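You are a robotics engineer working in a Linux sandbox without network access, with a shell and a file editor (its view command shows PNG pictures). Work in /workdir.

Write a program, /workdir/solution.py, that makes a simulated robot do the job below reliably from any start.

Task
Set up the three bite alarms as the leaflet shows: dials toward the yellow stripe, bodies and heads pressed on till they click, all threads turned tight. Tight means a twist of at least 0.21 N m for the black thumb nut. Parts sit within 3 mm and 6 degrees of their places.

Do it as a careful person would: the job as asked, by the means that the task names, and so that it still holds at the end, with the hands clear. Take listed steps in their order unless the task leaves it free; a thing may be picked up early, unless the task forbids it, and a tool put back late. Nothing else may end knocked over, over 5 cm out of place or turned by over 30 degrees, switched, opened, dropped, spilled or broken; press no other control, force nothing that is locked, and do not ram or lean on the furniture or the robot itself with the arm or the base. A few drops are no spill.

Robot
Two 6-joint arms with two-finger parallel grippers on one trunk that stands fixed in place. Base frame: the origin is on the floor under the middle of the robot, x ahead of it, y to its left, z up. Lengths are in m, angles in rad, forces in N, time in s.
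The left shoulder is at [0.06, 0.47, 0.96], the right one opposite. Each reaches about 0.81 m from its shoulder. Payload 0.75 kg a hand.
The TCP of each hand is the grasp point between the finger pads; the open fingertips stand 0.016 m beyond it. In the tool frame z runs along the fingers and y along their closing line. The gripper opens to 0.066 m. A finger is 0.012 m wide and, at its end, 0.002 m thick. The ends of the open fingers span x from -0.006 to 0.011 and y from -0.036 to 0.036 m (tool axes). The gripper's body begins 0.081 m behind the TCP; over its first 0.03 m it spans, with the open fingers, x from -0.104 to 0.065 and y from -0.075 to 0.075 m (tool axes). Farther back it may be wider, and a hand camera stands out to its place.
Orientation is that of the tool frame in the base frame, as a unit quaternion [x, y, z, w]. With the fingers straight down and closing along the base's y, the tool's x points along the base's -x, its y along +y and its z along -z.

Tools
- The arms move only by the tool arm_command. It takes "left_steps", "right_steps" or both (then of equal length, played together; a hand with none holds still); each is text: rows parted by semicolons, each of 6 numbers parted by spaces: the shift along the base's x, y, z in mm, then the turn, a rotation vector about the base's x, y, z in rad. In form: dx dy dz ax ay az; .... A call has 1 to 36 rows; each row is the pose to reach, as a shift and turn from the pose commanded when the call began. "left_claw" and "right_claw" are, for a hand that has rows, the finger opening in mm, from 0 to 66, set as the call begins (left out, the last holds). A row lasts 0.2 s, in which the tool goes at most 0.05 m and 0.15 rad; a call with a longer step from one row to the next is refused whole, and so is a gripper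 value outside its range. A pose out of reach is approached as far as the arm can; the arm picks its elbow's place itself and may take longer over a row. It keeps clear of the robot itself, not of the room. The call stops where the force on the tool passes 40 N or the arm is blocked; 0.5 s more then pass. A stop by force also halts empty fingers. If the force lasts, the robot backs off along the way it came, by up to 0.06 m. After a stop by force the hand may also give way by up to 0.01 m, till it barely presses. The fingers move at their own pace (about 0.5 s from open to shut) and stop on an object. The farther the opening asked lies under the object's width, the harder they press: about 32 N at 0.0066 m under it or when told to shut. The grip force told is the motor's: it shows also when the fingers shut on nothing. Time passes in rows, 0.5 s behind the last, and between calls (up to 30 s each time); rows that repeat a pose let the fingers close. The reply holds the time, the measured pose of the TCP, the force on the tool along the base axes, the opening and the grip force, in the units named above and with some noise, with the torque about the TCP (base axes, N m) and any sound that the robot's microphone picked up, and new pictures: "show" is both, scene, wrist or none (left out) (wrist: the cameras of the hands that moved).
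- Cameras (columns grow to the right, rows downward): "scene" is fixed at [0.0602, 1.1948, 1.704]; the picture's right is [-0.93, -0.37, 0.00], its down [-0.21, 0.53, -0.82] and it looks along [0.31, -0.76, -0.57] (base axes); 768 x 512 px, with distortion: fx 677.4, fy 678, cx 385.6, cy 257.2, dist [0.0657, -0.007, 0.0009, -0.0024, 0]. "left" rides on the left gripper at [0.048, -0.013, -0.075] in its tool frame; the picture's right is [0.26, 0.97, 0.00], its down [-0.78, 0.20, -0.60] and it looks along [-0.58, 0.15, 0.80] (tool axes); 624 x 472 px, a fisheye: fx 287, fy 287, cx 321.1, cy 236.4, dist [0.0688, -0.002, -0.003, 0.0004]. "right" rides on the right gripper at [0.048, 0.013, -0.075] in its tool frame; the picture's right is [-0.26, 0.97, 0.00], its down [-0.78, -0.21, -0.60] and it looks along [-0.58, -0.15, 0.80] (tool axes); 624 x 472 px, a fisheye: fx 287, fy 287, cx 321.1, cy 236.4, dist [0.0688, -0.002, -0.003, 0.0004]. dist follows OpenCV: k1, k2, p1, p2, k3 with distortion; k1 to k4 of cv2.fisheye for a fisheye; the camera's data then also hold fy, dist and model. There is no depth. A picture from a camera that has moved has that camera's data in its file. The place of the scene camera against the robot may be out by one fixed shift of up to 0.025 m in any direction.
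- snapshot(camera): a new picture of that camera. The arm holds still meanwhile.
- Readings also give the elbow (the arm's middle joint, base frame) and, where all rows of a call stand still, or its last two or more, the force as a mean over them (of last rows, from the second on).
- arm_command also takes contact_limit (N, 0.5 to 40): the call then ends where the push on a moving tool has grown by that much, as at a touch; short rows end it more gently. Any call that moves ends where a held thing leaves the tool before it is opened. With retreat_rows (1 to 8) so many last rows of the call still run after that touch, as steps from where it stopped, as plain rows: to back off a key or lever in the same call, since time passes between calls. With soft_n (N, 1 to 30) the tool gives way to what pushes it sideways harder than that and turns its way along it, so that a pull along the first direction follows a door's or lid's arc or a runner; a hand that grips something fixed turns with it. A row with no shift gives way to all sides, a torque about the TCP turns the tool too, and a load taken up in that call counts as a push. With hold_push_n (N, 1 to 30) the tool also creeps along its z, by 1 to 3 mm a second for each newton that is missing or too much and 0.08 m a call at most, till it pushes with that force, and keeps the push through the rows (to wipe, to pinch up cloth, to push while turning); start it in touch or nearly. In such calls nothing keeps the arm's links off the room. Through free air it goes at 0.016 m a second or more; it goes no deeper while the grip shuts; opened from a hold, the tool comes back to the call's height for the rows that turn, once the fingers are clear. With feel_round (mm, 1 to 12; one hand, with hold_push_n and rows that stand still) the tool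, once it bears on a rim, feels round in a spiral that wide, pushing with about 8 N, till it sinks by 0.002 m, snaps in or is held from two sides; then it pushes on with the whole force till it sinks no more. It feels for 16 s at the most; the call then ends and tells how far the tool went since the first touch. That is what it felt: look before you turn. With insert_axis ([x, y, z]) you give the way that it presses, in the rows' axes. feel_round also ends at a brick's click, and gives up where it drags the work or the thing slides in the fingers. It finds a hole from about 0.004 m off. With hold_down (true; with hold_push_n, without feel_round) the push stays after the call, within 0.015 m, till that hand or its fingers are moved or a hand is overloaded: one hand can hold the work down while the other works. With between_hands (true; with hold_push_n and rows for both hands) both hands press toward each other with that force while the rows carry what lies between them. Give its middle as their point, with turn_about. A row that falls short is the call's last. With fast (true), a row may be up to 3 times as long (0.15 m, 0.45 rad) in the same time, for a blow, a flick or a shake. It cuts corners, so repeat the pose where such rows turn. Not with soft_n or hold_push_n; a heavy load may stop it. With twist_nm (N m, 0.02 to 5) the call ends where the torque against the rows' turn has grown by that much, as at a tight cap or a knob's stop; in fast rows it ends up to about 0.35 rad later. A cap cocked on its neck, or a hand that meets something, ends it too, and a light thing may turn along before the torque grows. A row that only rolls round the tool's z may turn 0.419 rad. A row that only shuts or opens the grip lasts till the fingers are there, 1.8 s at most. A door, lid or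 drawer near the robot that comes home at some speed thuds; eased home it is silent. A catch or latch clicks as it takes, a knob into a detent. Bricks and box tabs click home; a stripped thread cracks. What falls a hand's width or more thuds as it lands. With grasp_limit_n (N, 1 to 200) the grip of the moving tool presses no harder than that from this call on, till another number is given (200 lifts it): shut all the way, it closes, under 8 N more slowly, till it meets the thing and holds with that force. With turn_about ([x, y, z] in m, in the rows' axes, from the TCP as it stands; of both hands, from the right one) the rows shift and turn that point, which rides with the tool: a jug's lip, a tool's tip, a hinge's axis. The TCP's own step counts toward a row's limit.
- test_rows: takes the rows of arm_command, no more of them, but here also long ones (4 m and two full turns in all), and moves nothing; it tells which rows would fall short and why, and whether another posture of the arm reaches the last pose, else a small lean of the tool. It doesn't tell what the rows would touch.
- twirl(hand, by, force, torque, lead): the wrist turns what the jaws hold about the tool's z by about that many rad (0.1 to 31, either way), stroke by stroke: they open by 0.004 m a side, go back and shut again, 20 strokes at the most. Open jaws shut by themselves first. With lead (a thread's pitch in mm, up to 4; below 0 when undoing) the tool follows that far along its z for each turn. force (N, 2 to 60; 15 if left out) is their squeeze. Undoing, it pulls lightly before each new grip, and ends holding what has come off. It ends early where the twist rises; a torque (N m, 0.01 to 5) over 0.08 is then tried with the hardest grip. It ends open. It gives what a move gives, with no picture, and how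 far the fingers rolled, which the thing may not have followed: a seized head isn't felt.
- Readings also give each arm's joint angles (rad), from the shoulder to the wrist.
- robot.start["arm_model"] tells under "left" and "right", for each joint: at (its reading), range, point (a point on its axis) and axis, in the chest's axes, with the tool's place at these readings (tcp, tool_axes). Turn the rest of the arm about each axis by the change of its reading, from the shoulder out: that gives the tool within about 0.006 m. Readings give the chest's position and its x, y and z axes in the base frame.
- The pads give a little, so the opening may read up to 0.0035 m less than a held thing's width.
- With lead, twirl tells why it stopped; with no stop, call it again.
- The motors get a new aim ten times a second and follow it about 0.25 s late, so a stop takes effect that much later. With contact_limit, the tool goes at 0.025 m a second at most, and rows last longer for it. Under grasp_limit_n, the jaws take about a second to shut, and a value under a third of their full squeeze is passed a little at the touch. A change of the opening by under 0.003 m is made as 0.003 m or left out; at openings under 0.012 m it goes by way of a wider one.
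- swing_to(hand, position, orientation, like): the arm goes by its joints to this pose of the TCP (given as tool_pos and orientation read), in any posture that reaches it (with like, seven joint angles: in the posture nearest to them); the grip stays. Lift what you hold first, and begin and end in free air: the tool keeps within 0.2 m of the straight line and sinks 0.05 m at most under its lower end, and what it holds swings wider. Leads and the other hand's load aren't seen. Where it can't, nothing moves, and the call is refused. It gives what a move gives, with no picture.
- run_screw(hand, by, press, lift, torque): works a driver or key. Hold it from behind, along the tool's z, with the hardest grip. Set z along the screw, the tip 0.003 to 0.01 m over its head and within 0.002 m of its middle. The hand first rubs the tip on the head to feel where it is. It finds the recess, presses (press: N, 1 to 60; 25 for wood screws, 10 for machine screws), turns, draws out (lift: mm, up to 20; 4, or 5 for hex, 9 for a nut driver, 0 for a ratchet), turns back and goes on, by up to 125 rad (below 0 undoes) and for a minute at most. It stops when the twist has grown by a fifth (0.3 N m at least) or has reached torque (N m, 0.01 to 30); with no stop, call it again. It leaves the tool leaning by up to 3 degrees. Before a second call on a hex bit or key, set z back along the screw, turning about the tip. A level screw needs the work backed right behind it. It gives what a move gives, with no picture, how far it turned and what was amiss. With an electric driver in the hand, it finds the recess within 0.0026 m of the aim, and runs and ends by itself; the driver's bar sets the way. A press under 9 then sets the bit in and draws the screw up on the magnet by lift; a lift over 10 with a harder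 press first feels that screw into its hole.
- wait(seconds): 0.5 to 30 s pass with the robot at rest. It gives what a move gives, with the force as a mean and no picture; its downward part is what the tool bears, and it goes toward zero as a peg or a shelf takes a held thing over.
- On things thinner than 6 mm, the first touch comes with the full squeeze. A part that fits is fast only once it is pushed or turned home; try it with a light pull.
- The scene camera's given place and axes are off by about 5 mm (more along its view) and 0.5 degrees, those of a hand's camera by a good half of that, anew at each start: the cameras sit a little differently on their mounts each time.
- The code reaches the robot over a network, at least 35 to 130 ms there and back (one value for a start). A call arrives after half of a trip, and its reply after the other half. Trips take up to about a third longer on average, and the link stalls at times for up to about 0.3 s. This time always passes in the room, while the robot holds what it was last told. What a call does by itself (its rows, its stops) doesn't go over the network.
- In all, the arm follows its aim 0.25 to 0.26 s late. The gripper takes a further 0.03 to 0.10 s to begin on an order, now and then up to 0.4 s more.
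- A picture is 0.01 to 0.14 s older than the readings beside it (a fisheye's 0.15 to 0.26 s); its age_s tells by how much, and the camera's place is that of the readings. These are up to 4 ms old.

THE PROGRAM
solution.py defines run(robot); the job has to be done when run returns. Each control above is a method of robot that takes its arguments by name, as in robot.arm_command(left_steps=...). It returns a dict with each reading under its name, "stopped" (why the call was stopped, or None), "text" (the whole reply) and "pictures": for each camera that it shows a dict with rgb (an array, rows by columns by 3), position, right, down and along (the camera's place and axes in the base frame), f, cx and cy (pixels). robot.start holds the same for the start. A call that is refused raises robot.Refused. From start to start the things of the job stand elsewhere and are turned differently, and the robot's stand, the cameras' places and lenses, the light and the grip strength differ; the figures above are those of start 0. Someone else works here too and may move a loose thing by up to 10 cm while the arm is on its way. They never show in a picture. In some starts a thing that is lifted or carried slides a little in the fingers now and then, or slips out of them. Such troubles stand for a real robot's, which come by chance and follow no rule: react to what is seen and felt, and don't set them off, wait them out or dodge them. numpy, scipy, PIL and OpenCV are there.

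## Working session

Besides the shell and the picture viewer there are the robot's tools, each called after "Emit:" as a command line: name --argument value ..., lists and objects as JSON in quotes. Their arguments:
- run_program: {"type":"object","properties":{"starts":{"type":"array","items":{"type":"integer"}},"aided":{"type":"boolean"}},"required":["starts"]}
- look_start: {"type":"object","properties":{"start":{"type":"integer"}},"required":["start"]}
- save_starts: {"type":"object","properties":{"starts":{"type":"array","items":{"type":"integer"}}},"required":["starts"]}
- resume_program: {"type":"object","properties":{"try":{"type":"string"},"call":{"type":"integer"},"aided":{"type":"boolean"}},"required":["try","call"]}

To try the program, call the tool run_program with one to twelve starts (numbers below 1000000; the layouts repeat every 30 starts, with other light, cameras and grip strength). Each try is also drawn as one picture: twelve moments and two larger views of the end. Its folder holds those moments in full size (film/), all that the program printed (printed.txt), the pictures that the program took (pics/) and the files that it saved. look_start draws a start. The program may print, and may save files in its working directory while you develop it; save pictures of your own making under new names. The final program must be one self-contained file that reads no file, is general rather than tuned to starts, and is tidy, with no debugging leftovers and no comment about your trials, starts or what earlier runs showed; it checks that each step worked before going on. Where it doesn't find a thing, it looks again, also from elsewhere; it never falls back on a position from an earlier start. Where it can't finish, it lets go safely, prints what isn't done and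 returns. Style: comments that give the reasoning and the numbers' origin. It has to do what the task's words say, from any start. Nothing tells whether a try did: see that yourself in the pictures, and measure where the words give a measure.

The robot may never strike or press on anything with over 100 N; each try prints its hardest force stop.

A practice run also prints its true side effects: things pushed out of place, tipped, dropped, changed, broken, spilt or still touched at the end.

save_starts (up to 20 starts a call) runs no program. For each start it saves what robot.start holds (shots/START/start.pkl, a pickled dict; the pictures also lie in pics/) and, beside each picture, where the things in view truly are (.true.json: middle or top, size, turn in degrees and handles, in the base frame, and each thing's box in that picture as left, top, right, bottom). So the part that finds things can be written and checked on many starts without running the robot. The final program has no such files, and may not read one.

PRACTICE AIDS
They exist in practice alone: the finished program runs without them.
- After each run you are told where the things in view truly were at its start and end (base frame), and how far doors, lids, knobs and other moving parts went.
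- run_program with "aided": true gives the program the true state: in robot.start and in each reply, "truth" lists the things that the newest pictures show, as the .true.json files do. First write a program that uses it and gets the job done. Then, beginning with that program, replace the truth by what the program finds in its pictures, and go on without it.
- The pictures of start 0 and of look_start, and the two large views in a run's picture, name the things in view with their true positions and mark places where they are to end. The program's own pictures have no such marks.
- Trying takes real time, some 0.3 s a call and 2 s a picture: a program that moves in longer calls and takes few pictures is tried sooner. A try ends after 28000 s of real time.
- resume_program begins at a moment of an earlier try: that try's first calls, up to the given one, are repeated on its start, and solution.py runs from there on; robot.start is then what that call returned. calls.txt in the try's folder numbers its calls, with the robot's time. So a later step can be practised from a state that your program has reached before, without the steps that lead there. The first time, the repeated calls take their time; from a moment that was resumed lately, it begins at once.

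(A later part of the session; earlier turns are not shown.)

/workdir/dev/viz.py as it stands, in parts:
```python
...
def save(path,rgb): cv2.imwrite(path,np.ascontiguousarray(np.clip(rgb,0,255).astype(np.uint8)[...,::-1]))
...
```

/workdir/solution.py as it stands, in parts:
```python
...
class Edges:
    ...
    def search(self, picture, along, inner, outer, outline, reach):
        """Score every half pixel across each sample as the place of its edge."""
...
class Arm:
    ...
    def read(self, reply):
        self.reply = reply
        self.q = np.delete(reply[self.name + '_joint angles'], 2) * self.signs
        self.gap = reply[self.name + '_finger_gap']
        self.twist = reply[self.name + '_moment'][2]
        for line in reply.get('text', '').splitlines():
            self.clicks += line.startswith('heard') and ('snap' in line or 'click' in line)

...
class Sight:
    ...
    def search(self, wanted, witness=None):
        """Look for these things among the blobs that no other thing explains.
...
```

Emit:
run_program --starts '[102,14,12,20,21,23,26,27,29,19]' --aided true

```text
start 102: the program ran to its end; ended at 1714 s after 530 calls; force stops 2, the hardest at 40 N; side effects: none; picture: runs/036_start102/film.png
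truly, at the start (base frame, m): square post middle [0.61, -0.218, 0.81], turned -90.0 degrees; square post middle [0.61, -0.282, 0.81], turned -90.0 degrees; buzz bar middle [0.498, 0.026, 0.754], turned -75.0 degrees; alarm battery middle [0.54, -0.316, 0.764], turned -75.0 degrees; alarm battery middle [0.49, -0.367, 0.764], turned -122.0 degrees; alarm battery middle [0.605, -0.348, 0.764], turned -65.0 degrees; black thumb nut middle [0.401, -0.157, 0.748], turned -59.0 degrees; black thumb nut middle [0.526, -0.189, 0.748], turned -71.0 degrees; red alarm body middle [0.373, 0.274, 0.773], turned -98.0 degrees; red alarm head middle [0.497, 0.382, 0.77], turned -82.0 degrees; green alarm body middle [0.409, 0.386, 0.773], turned -56.0 degrees; green alarm head middle [0.613, 0.321, 0.77], turned -87.0 degrees; blue alarm body middle [0.593, 0.213, 0.773], turned -81.0 degrees; blue alarm head middle [0.483, 0.304, 0.77], turned -123.0 degrees
truly, at the end (base frame, m): square post middle [0.59, -0.02, 0.812], turned 178.0 degrees; square post middle [0.59, 0.12, 0.812], turned -2.0 degrees; buzz bar middle [0.59, 0.05, 0.862], turned -90.0 degrees; alarm battery middle [0.54, -0.316, 0.764], turned -75.0 degrees; alarm battery middle [0.49, -0.367, 0.764], turned -122.0 degrees; alarm battery middle [0.605, -0.348, 0.764], turned -65.0 degrees; black thumb nut middle [0.59, 0.12, 0.87], turned -124.0 degrees; black thumb nut middle [0.59, -0.02, 0.87], turned -23.0 degrees; red alarm body middle [0.373, 0.274, 0.773], turned -98.0 degrees; red alarm head middle [0.497, 0.382, 0.77], turned -82.0 degrees; green alarm body middle [0.409, 0.386, 0.773], turned -56.0 degrees; green alarm head middle [0.613, 0.321, 0.77], turned -87.0 degrees; blue alarm body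 middle [0.331, 0.356, 0.773], turned -65.0 degrees; blue alarm head middle [0.483, 0.304, 0.77], turned -123.0 degrees

start 14: the program ran to its end; ended at 1433 s after 432 calls; force stops 1, the hardest at 40 N; side effects: none; picture: runs/036_start14/film.png
truly, at the start (base frame, m): square post middle [0.61, -0.218, 0.81], turned -90.0 degrees; square post middle [0.61, -0.282, 0.81], turned -90.0 degrees; buzz bar middle [0.448, 0.078, 0.754], turned -68.0 degrees; alarm battery middle [0.529, -0.237, 0.764], turned -77.0 degrees; alarm battery middle [0.538, -0.375, 0.764], turned -127.0 degrees; alarm battery middle [0.483, -0.372, 0.764], turned -92.0 degrees; black thumb nut middle [0.435, -0.176, 0.748], turned -100.0 degrees; black thumb nut middle [0.459, -0.244, 0.748], turned -120.0 degrees; red alarm body middle [0.379, 0.369, 0.773], turned -121.0 degrees; red alarm head middle [0.518, 0.366, 0.77], turned -97.0 degrees; green alarm body middle [0.482, 0.43, 0.773], turned -89.0 degrees; green alarm head middle [0.595, 0.306, 0.77], turned -101.0 degrees; blue alarm body middle [0.331, 0.164, 0.773], turned -95.0 degrees; blue alarm head middle [0.574, 0.372, 0.77], turned -76.0 degrees
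truly, at the end (base frame, m): square post middle [0.59, -0.02, 0.812], turned 177.0 degrees; square post middle [0.59, 0.12, 0.812], turned -2.0 degrees; buzz bar middle [0.59, 0.05, 0.862], turned -89.0 degrees; alarm battery middle [0.538, -0.375, 0.764], turned -127.0 degrees; alarm battery middle [0.483, -0.372, 0.764], turned -92.0 degrees; black thumb nut middle [0.59, 0.12, 0.87], turned -46.0 degrees; black thumb nut middle [0.59, -0.02, 0.87], turned -76.0 degrees; red alarm body middle [0.379, 0.369, 0.773], turned -121.0 degrees; red alarm head middle [0.518, 0.366, 0.77], turned -97.0 degrees; green alarm body middle [0.482, 0.43, 0.773], turned -89.0 degrees; green alarm head middle [0.595, 0.306, 0.77], turned -101.0 degrees; blue alarm body middle [0.331, 0.164, 0.773], turned -95.0 degrees; blue alarm head middle [0.574, 0.372, 0.77], turned -76.0 degrees
bar: the bar is not where it was

start 12: the program ran to its end; ended at 1559 s after 497 calls; force stops 4, the hardest at 40 N; side effects: none; picture: runs/036_start12/film.png
truly, at the start (base frame, m): square post middle [0.61, -0.218, 0.81], turned -90.0 degrees; square post middle [0.61, -0.282, 0.81], turned -90.0 degrees; buzz bar middle [0.498, 0.026, 0.754], turned -75.0 degrees; alarm battery middle [0.54, -0.316, 0.764], turned -75.0 degrees; alarm battery middle [0.491, -0.366, 0.764], turned -122.0 degrees; alarm battery middle [0.605, -0.348, 0.764], turned -65.0 degrees; black thumb nut middle [0.401, -0.157, 0.748], turned -59.0 degrees; black thumb nut middle [0.526, -0.189, 0.748], turned -71.0 degrees; red alarm body middle [0.373, 0.274, 0.773], turned -98.0 degrees; red alarm head middle [0.497, 0.382, 0.77], turned -82.0 degrees; green alarm body middle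 [0.408, 0.387, 0.773], turned -56.0 degrees; green alarm head middle [0.612, 0.321, 0.77], turned -87.0 degrees; blue alarm body middle [0.593, 0.213, 0.773], turned -81.0 degrees; blue alarm head middle [0.483, 0.304, 0.77], turned -123.0 degrees
truly, at the end (base frame, m): square post middle [0.59, -0.02, 0.812], turned 178.0 degrees; square post middle [0.59, 0.12, 0.812], turned -2.0 degrees; buzz bar middle [0.589, 0.05, 0.862], turned -90.0 degrees; alarm battery middle [0.54, -0.316, 0.764], turned -75.0 degrees; alarm battery middle [0.491, -0.366, 0.764], turned -122.0 degrees; alarm battery middle [0.605, -0.348, 0.764], turned -65.0 degrees; black thumb nut middle [0.59, 0.12, 0.87], turned -1.0 degrees; black thumb nut middle [0.59, -0.02, 0.87], turned -63.0 degrees; red alarm body middle [0.373, 0.274, 0.773], turned -98.0 degrees; red alarm head middle [0.497, 0.382, 0.77], turned -82.0 degrees; green alarm body middle [0.408, 0.387, 0.773], turned -56.0 degrees; green alarm head middle [0.612, 0.321, 0.77], turned -87.0 degrees; blue alarm body middle [0.334, 0.353, 0.773], turned -66.0 degrees; blue alarm head middle [0.483, 0.304, 0.77], turned -123.0 degrees
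right nut: the nut is not where it was

start 20: the program ran to its end; ended at 1624 s after 510 calls; force stops 3, the hardest at 40 N; side effects: none; picture: runs/036_start20/film.png
truly, at the start (base frame, m): square post middle [0.61, -0.218, 0.81], turned -90.0 degrees; square post middle [0.61, -0.282, 0.81], turned -90.0 degrees; buzz bar middle [0.438, 0.055, 0.754], turned -113.0 degrees; alarm battery middle [0.394, -0.302, 0.764], turned -82.0 degrees; alarm battery middle [0.647, -0.334, 0.764], turned -114.0 degrees; alarm battery middle [0.571, -0.369, 0.764], turned -74.0 degrees; black thumb nut middle [0.564, -0.137, 0.748], turned -76.0 degrees; black thumb nut middle [0.383, -0.164, 0.748], turned -96.0 degrees; red alarm body middle [0.413, 0.366, 0.773], turned -124.0 degrees; red alarm head middle [0.511, 0.37, 0.77], turned -116.0 degrees; green alarm body middle [0.475, 0.451, 0.773], turned -97.0 degrees; green alarm head middle [0.592, 0.222, 0.77], turned -113.0 degrees; blue alarm body middle [0.499, 0.298, 0.773], turned -126.0 degrees; blue alarm head middle [0.597, 0.409, 0.77], turned -85.0 degrees
truly, at the end (base frame, m): square post middle [0.59, -0.02, 0.812], turned 178.0 degrees; square post middle [0.59, 0.12, 0.812], turned -2.0 degrees; buzz bar middle [0.591, 0.05, 0.862], turned -90.0 degrees; alarm battery middle [0.394, -0.302, 0.764], turned -82.0 degrees; alarm battery middle [0.647, -0.334, 0.764], turned -114.0 degrees; alarm battery middle [0.571, -0.369, 0.764], turned -74.0 degrees; black thumb nut middle [0.59, 0.12, 0.87], turned -74.0 degrees; black thumb nut middle [0.59, -0.02, 0.87], turned -100.0 degrees; red alarm body middle [0.413, 0.366, 0.773], turned -124.0 degrees; red alarm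 head middle [0.511, 0.37, 0.77], turned -116.0 degrees; green alarm body middle [0.475, 0.451, 0.773], turned -97.0 degrees; green alarm head middle [0.422, 0.246, 0.77], turned -65.0 degrees; blue alarm body middle [0.499, 0.298, 0.773], turned -126.0 degrees; blue alarm head middle [0.597, 0.409, 0.77], turned -85.0 degrees

start 21: the program ran to its end; ended at 343 s after 88 calls; force stops 0; side effects: none; picture: runs/036_start21/film.png
truly, at the start (base frame, m): square post middle [0.61, -0.218, 0.81], turned -90.0 degrees; square post middle [0.61, -0.282, 0.81], turned -90.0 degrees; buzz bar middle [0.439, 0.004, 0.754], turned -109.0 degrees; alarm battery middle [0.42, -0.312, 0.764], turned -67.0 degrees; alarm battery middle [0.441, -0.389, 0.764], turned -112.0 degrees; alarm battery middle [0.715, -0.28, 0.764], turned -92.0 degrees; black thumb nut middle [0.578, -0.166, 0.748], turned -85.0 degrees; black thumb nut middle [0.504, -0.326, 0.748], turned -64.0 degrees; red alarm body middle [0.454, 0.364, 0.773], turned -107.0 degrees; red alarm head middle [0.499, 0.462, 0.77], turned -99.0 degrees; green alarm body middle [0.357, 0.453, 0.773], turned -74.0 degrees; green alarm head middle [0.578, 0.233, 0.77], turned -78.0 degrees; blue alarm body middle [0.477, 0.247, 0.773], turned -106.0 degrees; blue alarm head middle [0.548, 0.35, 0.77], turned -124.0 degrees
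truly, at the end (base frame, m): square post middle [0.698, -0.013, 0.748], turned -96.0 degrees; square post middle [0.59, 0.12, 0.812], turned -1.0 degrees; buzz bar middle [0.439, 0.004, 0.754], turned -109.0 degrees; alarm battery middle [0.42, -0.312, 0.764], turned -67.0 degrees; alarm battery middle [0.441, -0.389, 0.764], turned -112.0 degrees; alarm battery middle [0.715, -0.28, 0.764], turned -92.0 degrees; red alarm body middle [0.454, 0.364, 0.773], turned -107.0 degrees; red alarm head middle [0.499, 0.462, 0.77], turned -99.0 degrees; green alarm body middle [0.357, 0.453, 0.773], turned -74.0 degrees; green alarm head middle [0.373, 0.248, 0.77], turned -65.0 degrees; blue alarm body middle [0.477, 0.247, 0.773], turned -106.0 degrees; blue alarm head middle [0.548, 0.35, 0.77], turned -124.0 degrees
right post: the post does not go in
right post: no room to put the post down
right post: no room to put the post down
right post: no room to put the post down
right post: no room to put the post down
right post: no room to put the post down
Not done: right post did not work out.  Not mounted: bar, red body, green body, blue body, red head, green head, blue head, post, battery, battery, battery, nut, nut.
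withdrawing: no room to put the post down
withdrawing: no room to put the post down
withdrawing: no room to put the post down
withdrawing: no room to put the post down
withdrawing: no room to put the post down
withdrawing: no room to put the post down

start 23: the program ran to its end; ended at 1397 s after 446 calls; force stops 1, the hardest at 40 N; side effects: none; picture: runs/036_start23/film.png
truly, at the start (base frame, m): square post middle [0.61, -0.218, 0.81], turned -90.0 degrees; square post middle [0.61, -0.282, 0.81], turned -90.0 degrees; buzz bar middle [0.464, 0.014, 0.754], turned -106.0 degrees; alarm battery middle [0.477, -0.327, 0.764], turned -89.0 degrees; alarm battery middle [0.524, -0.311, 0.764], turned -80.0 degrees; alarm battery middle [0.674, -0.366, 0.764], turned -85.0 degrees; black thumb nut middle [0.515, -0.192, 0.748], turned -106.0 degrees; black thumb nut middle [0.354, -0.149, 0.748], turned -119.0 degrees; red alarm body middle [0.402, 0.392, 0.773], turned -96.0 degrees; red alarm head middle [0.525, 0.461, 0.77], turned -93.0 degrees; green alarm body middle [0.508, 0.38, 0.773], turned -68.0 degrees; green alarm head middle [0.461, 0.244, 0.77], turned -69.0 degrees; blue alarm body middle [0.381, 0.249, 0.773], turned -112.0 degrees; blue alarm head middle [0.597, 0.273, 0.77], turned -61.0 degrees
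truly, at the end (base frame, m): square post middle [0.59, -0.02, 0.812], turned 178.0 degrees; square post middle [0.59, 0.12, 0.812], turned -1.0 degrees; buzz bar middle [0.59, 0.05, 0.862], turned -91.0 degrees; alarm battery middle [0.477, -0.327, 0.764], turned -89.0 degrees; alarm battery middle [0.524, -0.311, 0.764], turned -80.0 degrees; alarm battery middle [0.674, -0.366, 0.764], turned -85.0 degrees; black thumb nut middle [0.59, 0.12, 0.87], turned -114.0 degrees; black thumb nut middle [0.59, -0.02, 0.87], turned -66.0 degrees; red alarm body middle [0.402, 0.392, 0.773], turned -96.0 degrees; red alarm head middle [0.525, 0.461, 0.77], turned -93.0 degrees; green alarm body middle [0.508, 0.38, 0.773], turned -68.0 degrees; green alarm head middle [0.461, 0.244, 0.77], turned -69.0 degrees; blue alarm body middle [0.381, 0.249, 0.773], turned -112.0 degrees; blue alarm head middle [0.426, 0.147, 0.77], turned -66.0 degrees
left nut: the nut is not where it was

start 26: the program ran to its end; ended at 1256 s after 369 calls; force stops 0; side effects: none; picture: runs/036_start26/film.png
truly, at the start (base frame, m): square post middle [0.61, -0.218, 0.81], turned -90.0 degrees; square post middle [0.61, -0.282, 0.81], turned -90.0 degrees; buzz bar middle [0.453, 0.06, 0.754], turned -79.0 degrees; alarm battery middle [0.493, -0.36, 0.764], turned -73.0 degrees; alarm battery middle [0.541, -0.302, 0.764], turned -64.0 degrees; alarm battery middle [0.657, -0.342, 0.764], turned -110.0 degrees; black thumb nut middle [0.446, -0.214, 0.748], turned -88.0 degrees; black thumb nut middle [0.452, -0.275, 0.748], turned -75.0 degrees; red alarm body middle [0.405, 0.359, 0.773], turned -87.0 degrees; red alarm head middle [0.648, 0.497,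 0.77], turned -125.0 degrees; green alarm body middle [0.488, 0.444, 0.773], turned -72.0 degrees; green alarm head middle [0.588, 0.238, 0.77], turned -70.0 degrees; blue alarm body middle [0.332, 0.179, 0.773], turned -94.0 degrees; blue alarm head middle [0.575, 0.391, 0.77], turned -86.0 degrees
truly, at the end (base frame, m): square post middle [0.59, -0.02, 0.812], turned 178.0 degrees; square post middle [0.59, 0.12, 0.812], turned -2.0 degrees; buzz bar middle [0.59, 0.05, 0.862], turned -90.0 degrees; alarm battery middle [0.493, -0.36, 0.764], turned -73.0 degrees; alarm battery middle [0.541, -0.302, 0.764], turned -64.0 degrees; alarm battery middle [0.657, -0.342, 0.764], turned -110.0 degrees; black thumb nut middle [0.589, 0.119, 0.87], turned -87.0 degrees; black thumb nut middle [0.589, -0.02, 0.87], turned -14.0 degrees; red alarm body middle [0.405, 0.359, 0.773], turned -87.0 degrees; red alarm head middle [0.648, 0.497, 0.77], turned -125.0 degrees; green alarm body middle [0.488, 0.444, 0.773], turned -72.0 degrees; green alarm head middle [0.477, 0.298, 0.77], turned -115.0 degrees; blue alarm body middle [0.332, 0.179, 0.773], turned -94.0 degrees; blue alarm head middle [0.575, 0.391, 0.77], turned -86.0 degrees

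start 27: the program ran to its end; ended at 1498 s after 481 calls; force stops 3, the hardest at 40 N; side effects: none; picture: runs/036_start27/film.png
truly, at the start (base frame, m): square post middle [0.61, -0.218, 0.81], turned -90.0 degrees; square post middle [0.61, -0.282, 0.81], turned -90.0 degrees; buzz bar middle [0.441, 0.054, 0.754], turned -72.0 degrees; alarm battery middle [0.416, -0.27, 0.764], turned -121.0 degrees; alarm battery middle [0.564, -0.315, 0.764], turned -68.0 degrees; alarm battery middle [0.74, -0.264, 0.764], turned -129.0 degrees; black thumb nut middle [0.481, -0.198, 0.748], turned -98.0 degrees; black thumb nut middle [0.349, -0.165, 0.748], turned -53.0 degrees; red alarm body middle [0.506, 0.371, 0.773], turned -106.0 degrees; red alarm head middle [0.539, 0.506, 0.77], turned -119.0 degrees; green alarm body middle [0.341, 0.334, 0.773], turned -80.0 degrees; green alarm head middle [0.466, 0.275, 0.77], turned -115.0 degrees; blue alarm body middle [0.584, 0.213, 0.773], turned -99.0 degrees; blue alarm head middle [0.575, 0.347, 0.77], turned -77.0 degrees
truly, at the end (base frame, m): square post middle [0.59, -0.02, 0.812], turned -93.0 degrees; square post middle [0.59, 0.12, 0.812], turned -2.0 degrees; buzz bar middle [0.59, 0.051, 0.862], turned -90.0 degrees; alarm battery middle [0.416, -0.27, 0.764], turned -121.0 degrees; alarm battery middle [0.564, -0.315, 0.764], turned -68.0 degrees; alarm battery middle [0.74, -0.264, 0.764], turned -129.0 degrees; black thumb nut middle [0.59, -0.02, 0.87], turned -54.0 degrees; black thumb nut middle [0.59, 0.12, 0.87], turned -78.0 degrees; red alarm body middle [0.506, 0.371, 0.773], turned -106.0 degrees; red alarm head middle [0.539, 0.506, 0.77], turned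 -119.0 degrees; green alarm body middle [0.341, 0.334, 0.773], turned -80.0 degrees; green alarm head middle [0.466, 0.275, 0.77], turned -115.0 degrees; blue alarm body middle [0.475, 0.446, 0.773], turned -115.0 degrees; blue alarm head middle [0.575, 0.347, 0.77], turned -77.0 degrees

start 29: the program ran to its end; ended at 1154 s after 332 calls; force stops 1, the hardest at 40 N; side effects: none; picture: runs/036_start29/film.png
truly, at the start (base frame, m): square post middle [0.61, -0.218, 0.81], turned -90.0 degrees; square post middle [0.61, -0.282, 0.81], turned -90.0 degrees; buzz bar middle [0.502, 0.002, 0.754], turned -91.0 degrees; alarm battery middle [0.537, -0.302, 0.764], turned -72.0 degrees; alarm battery middle [0.418, -0.316, 0.764], turned -54.0 degrees; alarm battery middle [0.683, -0.354, 0.764], turned -129.0 degrees; black thumb nut middle [0.359, -0.145, 0.748], turned -52.0 degrees; black thumb nut middle [0.377, -0.198, 0.748], turned -86.0 degrees; red alarm body middle [0.404, 0.369, 0.773], turned -100.0 degrees; red alarm head middle [0.483, 0.368, 0.77], turned -82.0 degrees; green alarm body middle [0.5, 0.505, 0.773], turned -55.0 degrees; green alarm head middle [0.515, 0.259, 0.77], turned -60.0 degrees; blue alarm body middle [0.395, 0.266, 0.773], turned -62.0 degrees; blue alarm head middle [0.553, 0.357, 0.77], turned -95.0 degrees
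truly, at the end (base frame, m): square post middle [0.59, -0.02, 0.812], turned 178.0 degrees; square post middle [0.59, 0.12, 0.812], turned -2.0 degrees; buzz bar middle [0.59, 0.05, 0.862], turned -90.0 degrees; alarm battery middle [0.537, -0.302, 0.764], turned -72.0 degrees; alarm battery middle [0.418, -0.316, 0.764], turned -54.0 degrees; alarm battery middle [0.683, -0.354, 0.764], turned -129.0 degrees; black thumb nut middle [0.59, 0.12, 0.87], turned -90.0 degrees; black thumb nut middle [0.59, -0.02, 0.87], turned -29.0 degrees; red alarm body middle [0.404, 0.369, 0.773], turned -100.0 degrees; red alarm head middle [0.483, 0.368, 0.77], turned -82.0 degrees; green alarm body middle [0.5, 0.505, 0.773], turned -55.0 degrees; green alarm head middle [0.425, 0.149, 0.77], turned -65.0 degrees; blue alarm body middle [0.395, 0.266, 0.773], turned -62.0 degrees; blue alarm head middle [0.553, 0.357, 0.77], turned -95.0 degrees

start 19: the program ran to its end; ended at 1443 s after 443 calls; force stops 1, the hardest at 40 N; side effects: none; picture: runs/036_start19/film.png
truly, at the start (base frame, m): square post middle [0.61, -0.218, 0.81], turned -90.0 degrees; square post middle [0.61, -0.282, 0.81], turned -90.0 degrees; buzz bar middle [0.432, 0.074, 0.754], turned -92.0 degrees; alarm battery middle [0.437, -0.366, 0.764], turned -108.0 degrees; alarm battery middle [0.565, -0.37, 0.764], turned -70.0 degrees; alarm battery middle [0.571, -0.31, 0.764], turned -94.0 degrees; black thumb nut middle [0.41, -0.135, 0.748], turned -102.0 degrees; black thumb nut middle [0.403, -0.264, 0.748], turned -81.0 degrees; red alarm body middle [0.357, 0.341, 0.773], turned -74.0 degrees; red alarm head middle [0.45, 0.346, 0.77], turned -63.0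 degrees; green alarm body middle [0.497, 0.449, 0.773], turned -84.0 degrees; green alarm head middle [0.507, 0.289, 0.77], turned -89.0 degrees; blue alarm body middle [0.34, 0.25, 0.773], turned -93.0 degrees; blue alarm head middle [0.569, 0.345, 0.77], turned -109.0 degrees
truly, at the end (base frame, m): square post middle [0.59, -0.02, 0.812], turned 178.0 degrees; square post middle [0.59, 0.12, 0.812], turned -2.0 degrees; buzz bar middle [0.59, 0.05, 0.862], turned -90.0 degrees; alarm battery middle [0.437, -0.366, 0.764], turned -108.0 degrees; alarm battery middle [0.565, -0.37, 0.764], turned -70.0 degrees; alarm battery middle [0.571, -0.31, 0.764], turned -94.0 degrees; black thumb nut middle [0.59, 0.12, 0.87], turned -142.0 degrees; black thumb nut middle [0.59, -0.02, 0.87], turned -3.0 degrees; red alarm body middle [0.357, 0.341, 0.773], turned -74.0 degrees; red alarm head middle [0.45, 0.346, 0.77], turned -63.0 degrees; green alarm body middle [0.497, 0.449, 0.773], turned -84.0 degrees; green alarm head middle [0.383, 0.449, 0.77], turned -90.0 degrees; blue alarm body middle [0.34, 0.25, 0.773], turned -93.0 degrees; blue alarm head middle [0.569, 0.345, 0.77], turned -109.0 degrees
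right nut: the nut is not where it was
```

```bash
cd /workdir; cp runs/030_start120/solution.py solution.py; cat > /tmp/w/nt4.py <<'E'
import re,glob,sys,numpy as np
for f in sorted(glob.glob('runs/%s_*/notes.txt'%sys.argv[1])):
    s=open(f).read()
    for side in('left','right'):
        m=re.search(r'== %s nut.*?(?=\n\s*\d+ == |\Z)'%side,s,re.S)
        if not m: continue
        S=[]
        for l in m[0].splitlines():
            a=re.search(r'stroke Mz (\S+) gap (\S+) (\w+) ?(.*)',l);b=re.search(r'  nut \[\s*\S+\s+\S+\s+(\S+)\s*\] \w+ \S+(?: (\S+) (\S+))?$',l)
            if a: S.append([float(a[1]),'T' if 'torque' in a[4] else 'F' if 'force' in a[4] else 'X' if a[4] else '',None,None,a[3][0]])
            if b and S: S[-1][2]=b[3] and float(b[3]);S[-1][3]=float(b[1])
        if not S or S[-1][2] is None: continue
        end=S[-1][2];k=len(S)-1
        while k>0 and S[k-1][2] is not None and abs((S[k-1][2]-end+180)%360-180)<16: k-=1
        fmt=lambda x:'%s%d%s'%('L' if x[4]=='l' else '',round(x[0]*100),x[1])
        print(f[9:-10],side[0],'| free short',' '.join(fmt(x) for x in S[:k] if x[4]=='s'),'| tight(%d)'%((S[k][2]-end+180)%360-180),' '.join(fmt(x) for x in S[k:]))
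E
python /tmp/w/nt4.py 036
```

```text
start102 l | free short 22 0 8 | tight(12) L16 60 14 L-14X 39 37 40
start102 r | free short 5 1 11 10 | tight(13) L58 47 13 L61 18 L36 27 13 L53 17 L56 15 L53 44 39 10 L53 35 3 L55 0 L47 33 23 L51 30 34 -27 L45 -13 L37 -8 L-33F 46 32 23 L34 33 -20 L35 3 L0 22 L33 28 42 39
start12 l | free short 1 14 9 | tight(13) L27 9 L-17X 53 54 25 L-8X 14 L-14X 48 46 41
start12 r | free short 7 -12 7 -8 47 21 -1 | tight(13) L40 9 L38 25 L30 16 L-18F 35 -21 L38 -7 L34 -7 L-16F 34 35 -16 L35 23 L39 6 L13 10 L-21F 44 26 30
start14 l | free short -11 18 57 45 24 | tight(9) L10X 25 L9X 17 L-13X 29 21 L52 40 17 L61 29 41 37
start14 r | free short 7 -1 -8 -5 | tight(13) 15 L-37F 35 4 L36 27 24 L29 19 L39 29 28 36
start19 l | free short -5 9 13 | tight(3) L37 5 L52 18 L56 40 29 45
start19 r | free short -10 19 -13 10 | tight(15) -18 L54 -15 L54 -12 L45 27 -20 L21 -15 L3 -19 L47 24 L48 -10 L35 31 0 L29 6 L34 13 L38 16 L-18F 41 26 38
start20 l | free short 9 25 22 | tight(7) L60 14 L32 33 35 34
start20 r | free short -9 11 5 8 6 -14 | tight(15) L1 30 -9 L27 -14 L35 21 L36 21 L36 -14 L8 25 L22 13 L-12F 12 L38 6 L-10F 14 L-8F 24 L36 42 0 L40 10 L43 40 49 12 L33 49 14 L42 44 26 57
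start23 l | free short 11 -15 3 -1 -6 19 22 | tight(15) L-1X 32 11 L43 28 16 L51 33 22 L37 23 L-34F 46 52 27
start23 r | free short -9 -8 -8 19 | tight(13) 21 L35 39 7 L10 39 35 24 L12 50 25 L45 42 27 50
start26 l | free short -9 -11 11 | tight(4) L25 10 L44 49 40 25 L43 49 42 48
start26 r | free short -9 9 0 -1 | tight(1) L46 30 50 27
start27 l | free short 17 6 | tight(13) 44 31 49
start27 r | free short 15 -12 -11 -10 55 25 43 55 9 56 0 | tight(15) 16 L48 6 L39 9 L35 24 L24 32 33 8 L33 31 -17 L22 2 L45 -20 L50 -16 L41 -23 L40 18 L27 37 2 L38 0 L-39F 32 38 31
start29 l | free short -16 -11 5 | tight(6) L35 48 28 51
start29 r | free short -6 1 0 -16 | tight(9) L13 -4 L-51F 30 32 44
```

```bash
cd /workdir; awk '/== right post/,0' runs/036_start21/notes.txt | cut -c1-200 | head -50; cat src/j_skills.py
```

```text
 52 == right post clock 188 real 308 wait 155
 52 take post right 90 55 60 [ 615. -218.    7.]
 58   SLID [ 2.3 -0.4 -2.2 -1.7 -0.8 -0.1] gap 15.0 seen 0.86
 58   took gap 15.0 [ 1.8  0.6 -0.9 -1.7 -0.8 -0.1] m0.86
 60   enter peck [ 1.8 -0.9 30.6 -0.2 -0.5  0.1] F [3.9 5.2 6.7] m0.88 base seen 0.75 TRUE [ 0. -1. 30.] err [1. 0. 1.] t0
 61   enter peck [ 1.8 -1.  30.  -0.4 -0.4 -0. ] F [-1.7 -4.2  6.5] m0.90 base seen 0.76 TRUE [ 0.  0. 30.] err [ 1. -1. -0.] t0
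 65   SLID [-2.4 -0.  -1.1 -0.1 12.4 -0.6] gap 15.0 seen 0.66
 65   enter feel [-11.   -2.2  33.5   0.1  10.4   3.5] F [ -7.4 -10.1   0.3] m0.66 base seen 0.76 TRUE [-1. -1. 34.] err [ 2. -1. -2.] t12
 66   enter peck [-1.4  1.  31.3 -0.4 -0.   0.2] F [0.9 0.7 7. ] m0.66 base seen 0.76 TRUE [-2.  2. 32.] err [ 0. -1. -1.] t1
 70   SLID [-3.1  0.  -1.4  0.3 11.9  0.1] gap 15.0 seen 0.51
 70   enter feel [-11.4  -0.7  33.2   0.5  10.1  -0.1] F [-6.4 -8.9 -0.3] m0.51 base seen 0.81 TRUE [-1. -1. 33.] err [ 1. -0. -1.] t11
 71   enter peck [-2.5  1.5 31.5 -1.1 -0.1  0.2] F [ 0.  -0.1  9.2] m0.49 base seen 0.79 TRUE [-4.  3. 32.] err [ 1. -0. -0.] t1
 73 REACH ['ed as far as the arm can: row 3 (row 3: joint 2 at its end (1 is at the shoulder); short by 0.0 m and 0.0 rad)']
 75   SLID [-4.2 -1.2  2.7  2.1  3.8 -1.7] gap 15.4 seen 0.41
 75   enter feel [ 0.7 -0.5 32.4 -2.5  2.  -2.3] F [ 1.3  1.8 -1.7] m0.41 base seen 0.62 TRUE [ 0.  3. 32.] err [ 3. -1.  0.] t6
 76   enter peck [ 2.2  1.1 32.5  0.7 -0.2  0.9] F [-1.8 -2.5  9.2] m0.44 base seen 0.73 TRUE [-2.  1. 32.] err [ 4. -1.  0.] t4
 78 REACH ['ed as far as the arm can: row 3 (row 3: joint 2 at its end (1 is at the shoulder); short by 0.0 m and 0.0 rad)']
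 80   SLID [0. 0. 0. 0. 0. 0.] gap 15.0 missed 0.28
 80   enter feel [ 4.9 -1.1 30.   0.6 -2.3  0.4] F [ 1.1  2.7 -2.6] m0.28 base seen 0.70 TRUE [ 0. -1. 32.] err [ 2. -1. -2.] t7
 81   SLID [23.3 -0.  -1.5  0.1  0.  -0.9] gap 15.0 seen 0.39
 81 PRINT right post: the post does not go in
 82   SLID [40.5 -1.4  3.7 -0.1  1.3  0.4] gap 15.0 seen 0.40
 84 PRINT right post: no room to put the post down
 84 PRINT right post: no room to put the post down
 84 PRINT right post: no room to put the post down
 84 PRINT right post: no room to put the post down
 84 PRINT right post: no room to put the post down
 84 PRINT Not done: right post did not work out.  Not mounted: bar, red body, green body, blue body, red head, green head, blue head, post, battery, battery, battery, nut, nut.
 84 == withdrawing clock 335 real 458 wait 296
 84 PRINT withdrawing: no room to put the post down
 84 PRINT withdrawing: no room to put the post down
 84 PRINT withdrawing: no room to put the post down
 84 PRINT withdrawing: no room to put the post down
 84 PRINT withdrawing: no room to put the post down
 84 PRINT withdrawing: no room to put the post down
 85 STOP stopped in row 2 (right hand): the force on the tool changed by as much as was asked; the commanded pose now lies on the row's line, as far along as t
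 88 == end clock 343 real 463 wait 300
# ---------------------------------------------------------------------------
# Handling: looking round, taking, carrying and putting down
# ---------------------------------------------------------------------------

# Where an arm looks from: x and y (toward its own side) of the TCP, its height, the tilt and the roll.
# Together the pictures cover all that the arm can reach, and each spot from two sides.
VIEWS = ((0.40, 0.05, 0.22, 12, 0), (0.27, 0.15, 0.20, 0, 0), (0.42, 0.24, 0.21, 10, 0),
         (0.42, 0.44, 0.21, 10, 0), (0.54, 0.34, 0.21, 12, 0), (0.29, 0.40, 0.20, 0, 0),
         (0.53, 0.17, 0.23, 28, 0), (0.55, 0.52, 0.22, 12, 0),
         (0.64, 0.28, 0.19, 35, 150), (0.50, 0.18, 0.19, 30, 150), (0.58, 0.46, 0.19, 30, 150))
REST = (0.30, 0.52, 0.28, 10, 0)
FRONT = (0.45, 0.05, 0.30, 35, 0)   # shows the whole stand


class Hands:
    def __init__(self, robot):
        self.room = Room(robot)
        self.arms = self.room.arms
        for arm in self.arms:
            arm.swing(self.posture(arm, REST))
        self.busy = None     # the arm that is away from its rest
        self.fruitless = 0   # searches that found nothing

    @staticmethod
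    def posture(arm, view):
        x, y, z, tilt, roll = view
        return joints_for(Pose(np.array([x, arm.side * y, z]) - arm.shoulder,
                               pointing(tilt * DEG) @ about_z(arm.side * roll * DEG)))

    def look(self, arm, floor=0.0):
        """Take in the picture that ended the arm's last move."""
        thing = arm.load
        slipped = thing and arm.gap < 0.003
        if slipped:
            pose = arm.tool @ arm.grip
            thing.tumble()
            thing.held, thing.doubted, thing.sightings, arm.load = False, True, 0, None
            # Right over its place, it has most likely dropped into it.
            over = arm.goal and arm.goal.height(pose) < np.inf
            thing.pose = arm.goal.pose if over else thing.settled(pose)
            self.room.belief.assume(thing, spread((2, 2, 8), 3) if over else thing.play(10, 10))
        self.room.see(arm, floor)
        if slipped:
            raise Trouble('the %s slipped out of the fingers' % thing.name)

    def move(self, arm, tool, **options):
        arm.go(tool, show=True, **options)
        self.look(arm)

    def travel(self, arm, q, look=True):
        """Take the arm to the joint angles q, clear of the things, with the other one at rest."""
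        if self.busy not in (None, arm):
            self.park(self.busy)
        self.busy = arm
        for _ in range(3):
            route = Space(arm, self.room.points()).route(q, arm.gap if arm.load else OPEN)
            arm.follow(route, claw=None if arm.load else OPEN, show=look)
            if look:
                self.look(arm)
            if not arm.stopped:
                return
        raise Trouble('the %s arm was stopped on its way' % arm.name)

    def park(self, arm):
        self.travel(arm, self.posture(arm, REST), look=False)
        self.busy = None

    def survey(self):
        """Look from the near views until everything has been seen twice, from the others until once."""
        for views, times in ((VIEWS[:5], 2), (VIEWS[5:], 0)):
            for arm in sorted(self.arms, key=lambda arm: arm is not self.busy):
                for view in views:
                    if not all(thing.pose and thing.sightings >= times for thing in self.room.things):
                        self.travel(arm, self.posture(arm, view))
        self.find(self.room.plate)
        self.room.plate.lookalikes = []   # it has been seen whole, and stays where it is

    def find(self, thing):
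        """Look for a thing gone astray, first from where its last place shows best."""
        def remoteness(option):
            arm, view = option
            # The camera looks at the table about 0.12 m ahead of the fingers.
            ahead = np.array([view[0] + 0.12 * (view[4] == 0), arm.side * view[1]])
            return np.linalg.norm(ahead - thing.pose.p[:2]) if thing.pose else -arm.side

        for count, (arm, view) in enumerate(sorted(itertools.product(self.arms, VIEWS), key=remoteness)):
            if thing not in self.room.astray():
                return
            if count == 2 and thing in self.room.loose():
                thing.tumble()   # it may have been knocked over
            if count == 6:
                thing.pose = None   # it may be anywhere
            # Each new search looks from a little elsewhere.
            aside = (0, 0.04, -0.04)[self.fruitless % 3]
            self.travel(arm, self.posture(arm, np.add(view, (0, aside, 0, 0, 0))))
        if thing in self.room.astray():
            self.fruitless += 1
            raise Trouble('the %s is nowhere to be seen' % thing.name)

    def identify(self, thing):
        """From one side, a fallen thing may pass for one that lies another way: search from two, close by."""
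        points, sights = self.room.points(), []
        for side in (1, -1):
            views = []
            for arm, heading, tilt, far in itertools.product(
                    self.arms, (0, 20, 40), (0, 15, 30, 45), (0.12, 0.18, 0.24)):
                # A little ahead of the fingers, they hide nothing of it.
                tool = (Pose(thing.pose @ thing.shape.middle, pointing(tilt * DEG, side * heading * DEG))
                        @ Pose((0.03, 0, -far)))
                space = Space(arm, points)
                if space.strain(tool) < np.inf and space.clearance(tool, OPEN) > 0.02:
                    views.append((space.strain(tool) + 20 * far + (tilt - heading) / 20, arm, tool))
            if not views:
                return
            _, arm, tool = min(views, key=lambda view: view[0])
            self.travel(arm, arm.reach(tool))
            sights.append(self.room.sight)
        seen, thing.state = thing.state == 'seen', None
        if not seen or thing.pose.p[2] < 0.07:   # else it has fallen into its place on the stand
            sights[1].search([thing], sights[0])
        if thing.state == 'seen' and thing.length:
            sights[1].accept(thing, sights[1].which_end(thing, sights[0]))
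        thing.doubted = not seen and thing.state != 'seen'

    def take(self, arm, thing, grasp):
        planned = thing.pose

        def goal():
            """The tool's pose for the grasp, as long as the thing stays where the plan has it."""
            shift = np.linalg.norm(thing.pose @ thing.shape.middle - planned @ thing.shape.middle)
            if thing.doubted or shift > 0.012 or angle_of(thing.pose - planned) > 15:
                raise Trouble('the %s is not where it was' % thing.name)
            tool = thing.pose @ grasp.approach
            # The fingertips keep 3 mm clear of the table.
            return tool + max(0, 0.003 - (tool @ hand(round(grasp.opening / MM)).cloud)[:, 2].min()) * EZ

        self.travel(arm, arm.reach(backed(goal())))
        thing.doubted |= thing.state != 'seen'
        self.move(arm, goal(), claw=grasp.opening)
        try:
            for _ in range(3):
                off = (goal() @ Pose(PINCH)) - (arm.tool @ Pose(PINCH))
                # Along the pads the grasp must be right; across them the fingers centre the thing.
                if (np.abs(off[:3] @ arm.tool.R) < (0.002, 0.003, 0.0025)).all() and angle_of(off) < 2.5:
                    break
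                self.move(arm, goal())
            arm.set_claw(0, 5)
            # The pads give, so the opening reads up to 3.5 mm under the width.
            if not -0.005 < arm.gap - grasp.width < 0.002:
                thing.misses[arm, grasp.heading] += 1
                thing.sightings = 0
                self.room.belief.loosen(thing, standing(4, 10))
                raise Trouble('the fingers missed the %s' % thing.name)
        except Trouble:
            self.draw_back(arm, grasp.opening)
            raise
        # The fingers centre the thing and square it up to their pads.
        slip = (arm.tool.inv @ thing.pose @ grasp.approach) - Pose()
        arm.grip = (Pose() + slip * (1, 0, 1, 0, 1, 0)) @ grasp.pose.inv
        arm.load, arm.grip_cov, arm.goal = thing, spread(1.5, 2), None
        thing.held, thing.rests[0] = True, UPRIGHT
        self.move(arm, arm.tool + thing.lift * EZ)

    def draw_back(self, arm, gap):
        """Open the fingers, which takes them up to four rows, and draw them back."""
        arm.send([arm.neutral], rest=1)
        self.move(arm, backed(arm.tool), claw=gap, wait=4)

    def let_go(self, arm, pose, base=None):
        """Leave the held thing at this pose, on the table or on a base, and look at it."""
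        thing = arm.load
        thing.pose, thing.held, arm.load = pose, False, None
        if base:
            self.room.belief.tie(thing, base, spread((1, 1, 2), 1.5))
        else:
            self.room.belief.assume(thing, thing.play(3, 3))
            # One that had fallen may have been taken for the wrong way up.
            thing.sightings *= not thing.tumbled
        self.draw_back(arm, arm.gap + 0.018)

    def put_down(self, arm, spot):
        self.travel(arm, arm.reach((spot + 0.015 * EZ) @ arm.grip.inv))
        for depth in (0.002, 0.005, 0.008):
            self.move(arm, (spot + -depth * EZ) @ arm.grip.inv, push=1)
            pose = arm.tool @ arm.grip
            if pose.p[2] < spot.p[2] + 0.002:
                break
        self.let_go(arm, arm.load.settled(pose))

    def set_aside(self, arm):
        """Put the held thing on the best free spot that can be reached with the grip as it is."""
        space, thing = Space(arm, self.room.points()), arm.load
        spots = [spot for rest in thing.rests if from_above(rest @ arm.grip.inv)
                 for spot in free_spots(space.points, thing, 0.425, rest, range(-180, 180, 30))]
        cost, spot = min(((space.cost(spot, arm.grip.inv, arm.gap + 0.018, 0.03) + 3 * spot.lean
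                           + abs(wrap(spot.yaw, thing.period)), spot) for spot in spots),
                         key=lambda pair: pair[0], default=(np.inf, None))
        if cost == np.inf:
            raise Trouble('no room to put the %s down' % thing.name)
        self.put_down(arm, spot)
```

```bash
cd /workdir; cat > /tmp/w/ov.py <<'E'
import sys,pickle,glob
sys.path.insert(0,'dev');import prog,numpy as np
from PIL import Image,ImageDraw
run=sys.argv[1]
fs=sorted(glob.glob('runs/%s/pics/*right.png'%run))[-14:]
W,H=400,400
S=Image.new('RGB',(W*5,H*3))
for i,f in enumerate(fs):
    im=Image.open(f).convert('RGB').rotate(180).crop((110,60,510,460));ImageDraw.Draw(im).text((4,4),f.split('/')[-1],fill=(255,255,0));S.paste(im,(W*(i%5),H*(i//5)))
S.save('/tmp/a.png')
E
python /tmp/w/ov.py 036_start21; grep -n "def " src/g_room.py; sed -n '/def see(/,$p' src/g_room.py
```

```text
6:def standing(shift_mm, turn_deg):
19:    def __init__(self, name, shape, period=2 * np.pi, colour=None):
38:    def correct(self, step):
42:    def tumble(self):
47:    def tumbled(self):
50:    def play(self, shift_mm, turn_deg):
53:    def settled(self, pose):
66:    def __init__(self, arms, things):
75:    def assume(self, owner, cov):
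80:    def loosen(self, owner, cov):
83:    def tie(self, thing, base, play):
91:    def moved(self, arm):
102:    def view(self, arm, thing, pose):
110:    def update(self, H, before, after, step):
122:    def __init__(self, room, arm, data):
127:    def screens(self, but=None):
136:    def reach(self, point, cov):
142:    def try_pose(self, thing, pose, cov, reach):
147:    def near(self, thing):
152:    def doubt(self, thing):
156:    def orient(self, things):
161:        def fitted(eye, cov=spread(8, 2)):
184:    def check(self, thing, again=True):
217:    def second_opinion(self, thing, item, cov):
224:    def dials_behind(self, body, pose):
240:    def check_load(self, floor):
245:        def fitted(grip, cov):
259:            def worth(rival):
280:    def mask(self, solids):
293:    def cover(self, items):
299:    def on_level(self, pixel, height):
304:    def probes(self, shape, pose):
323:    def guesses(self, thing, rest, layer, pixel, size):
332:            def placed(where):
342:    def blobs(self, thing, layer):
357:    def search(self, wanted, witness=None):
393:    def collides(self, thing, pose, but):
400:    def weigh(self, thing, pose, score, witness):
411:    def which_end(self, thing, witness):
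413:        def worth(pose):
422:    def accept(self, thing, pose):
434:def within_reach(point):
```

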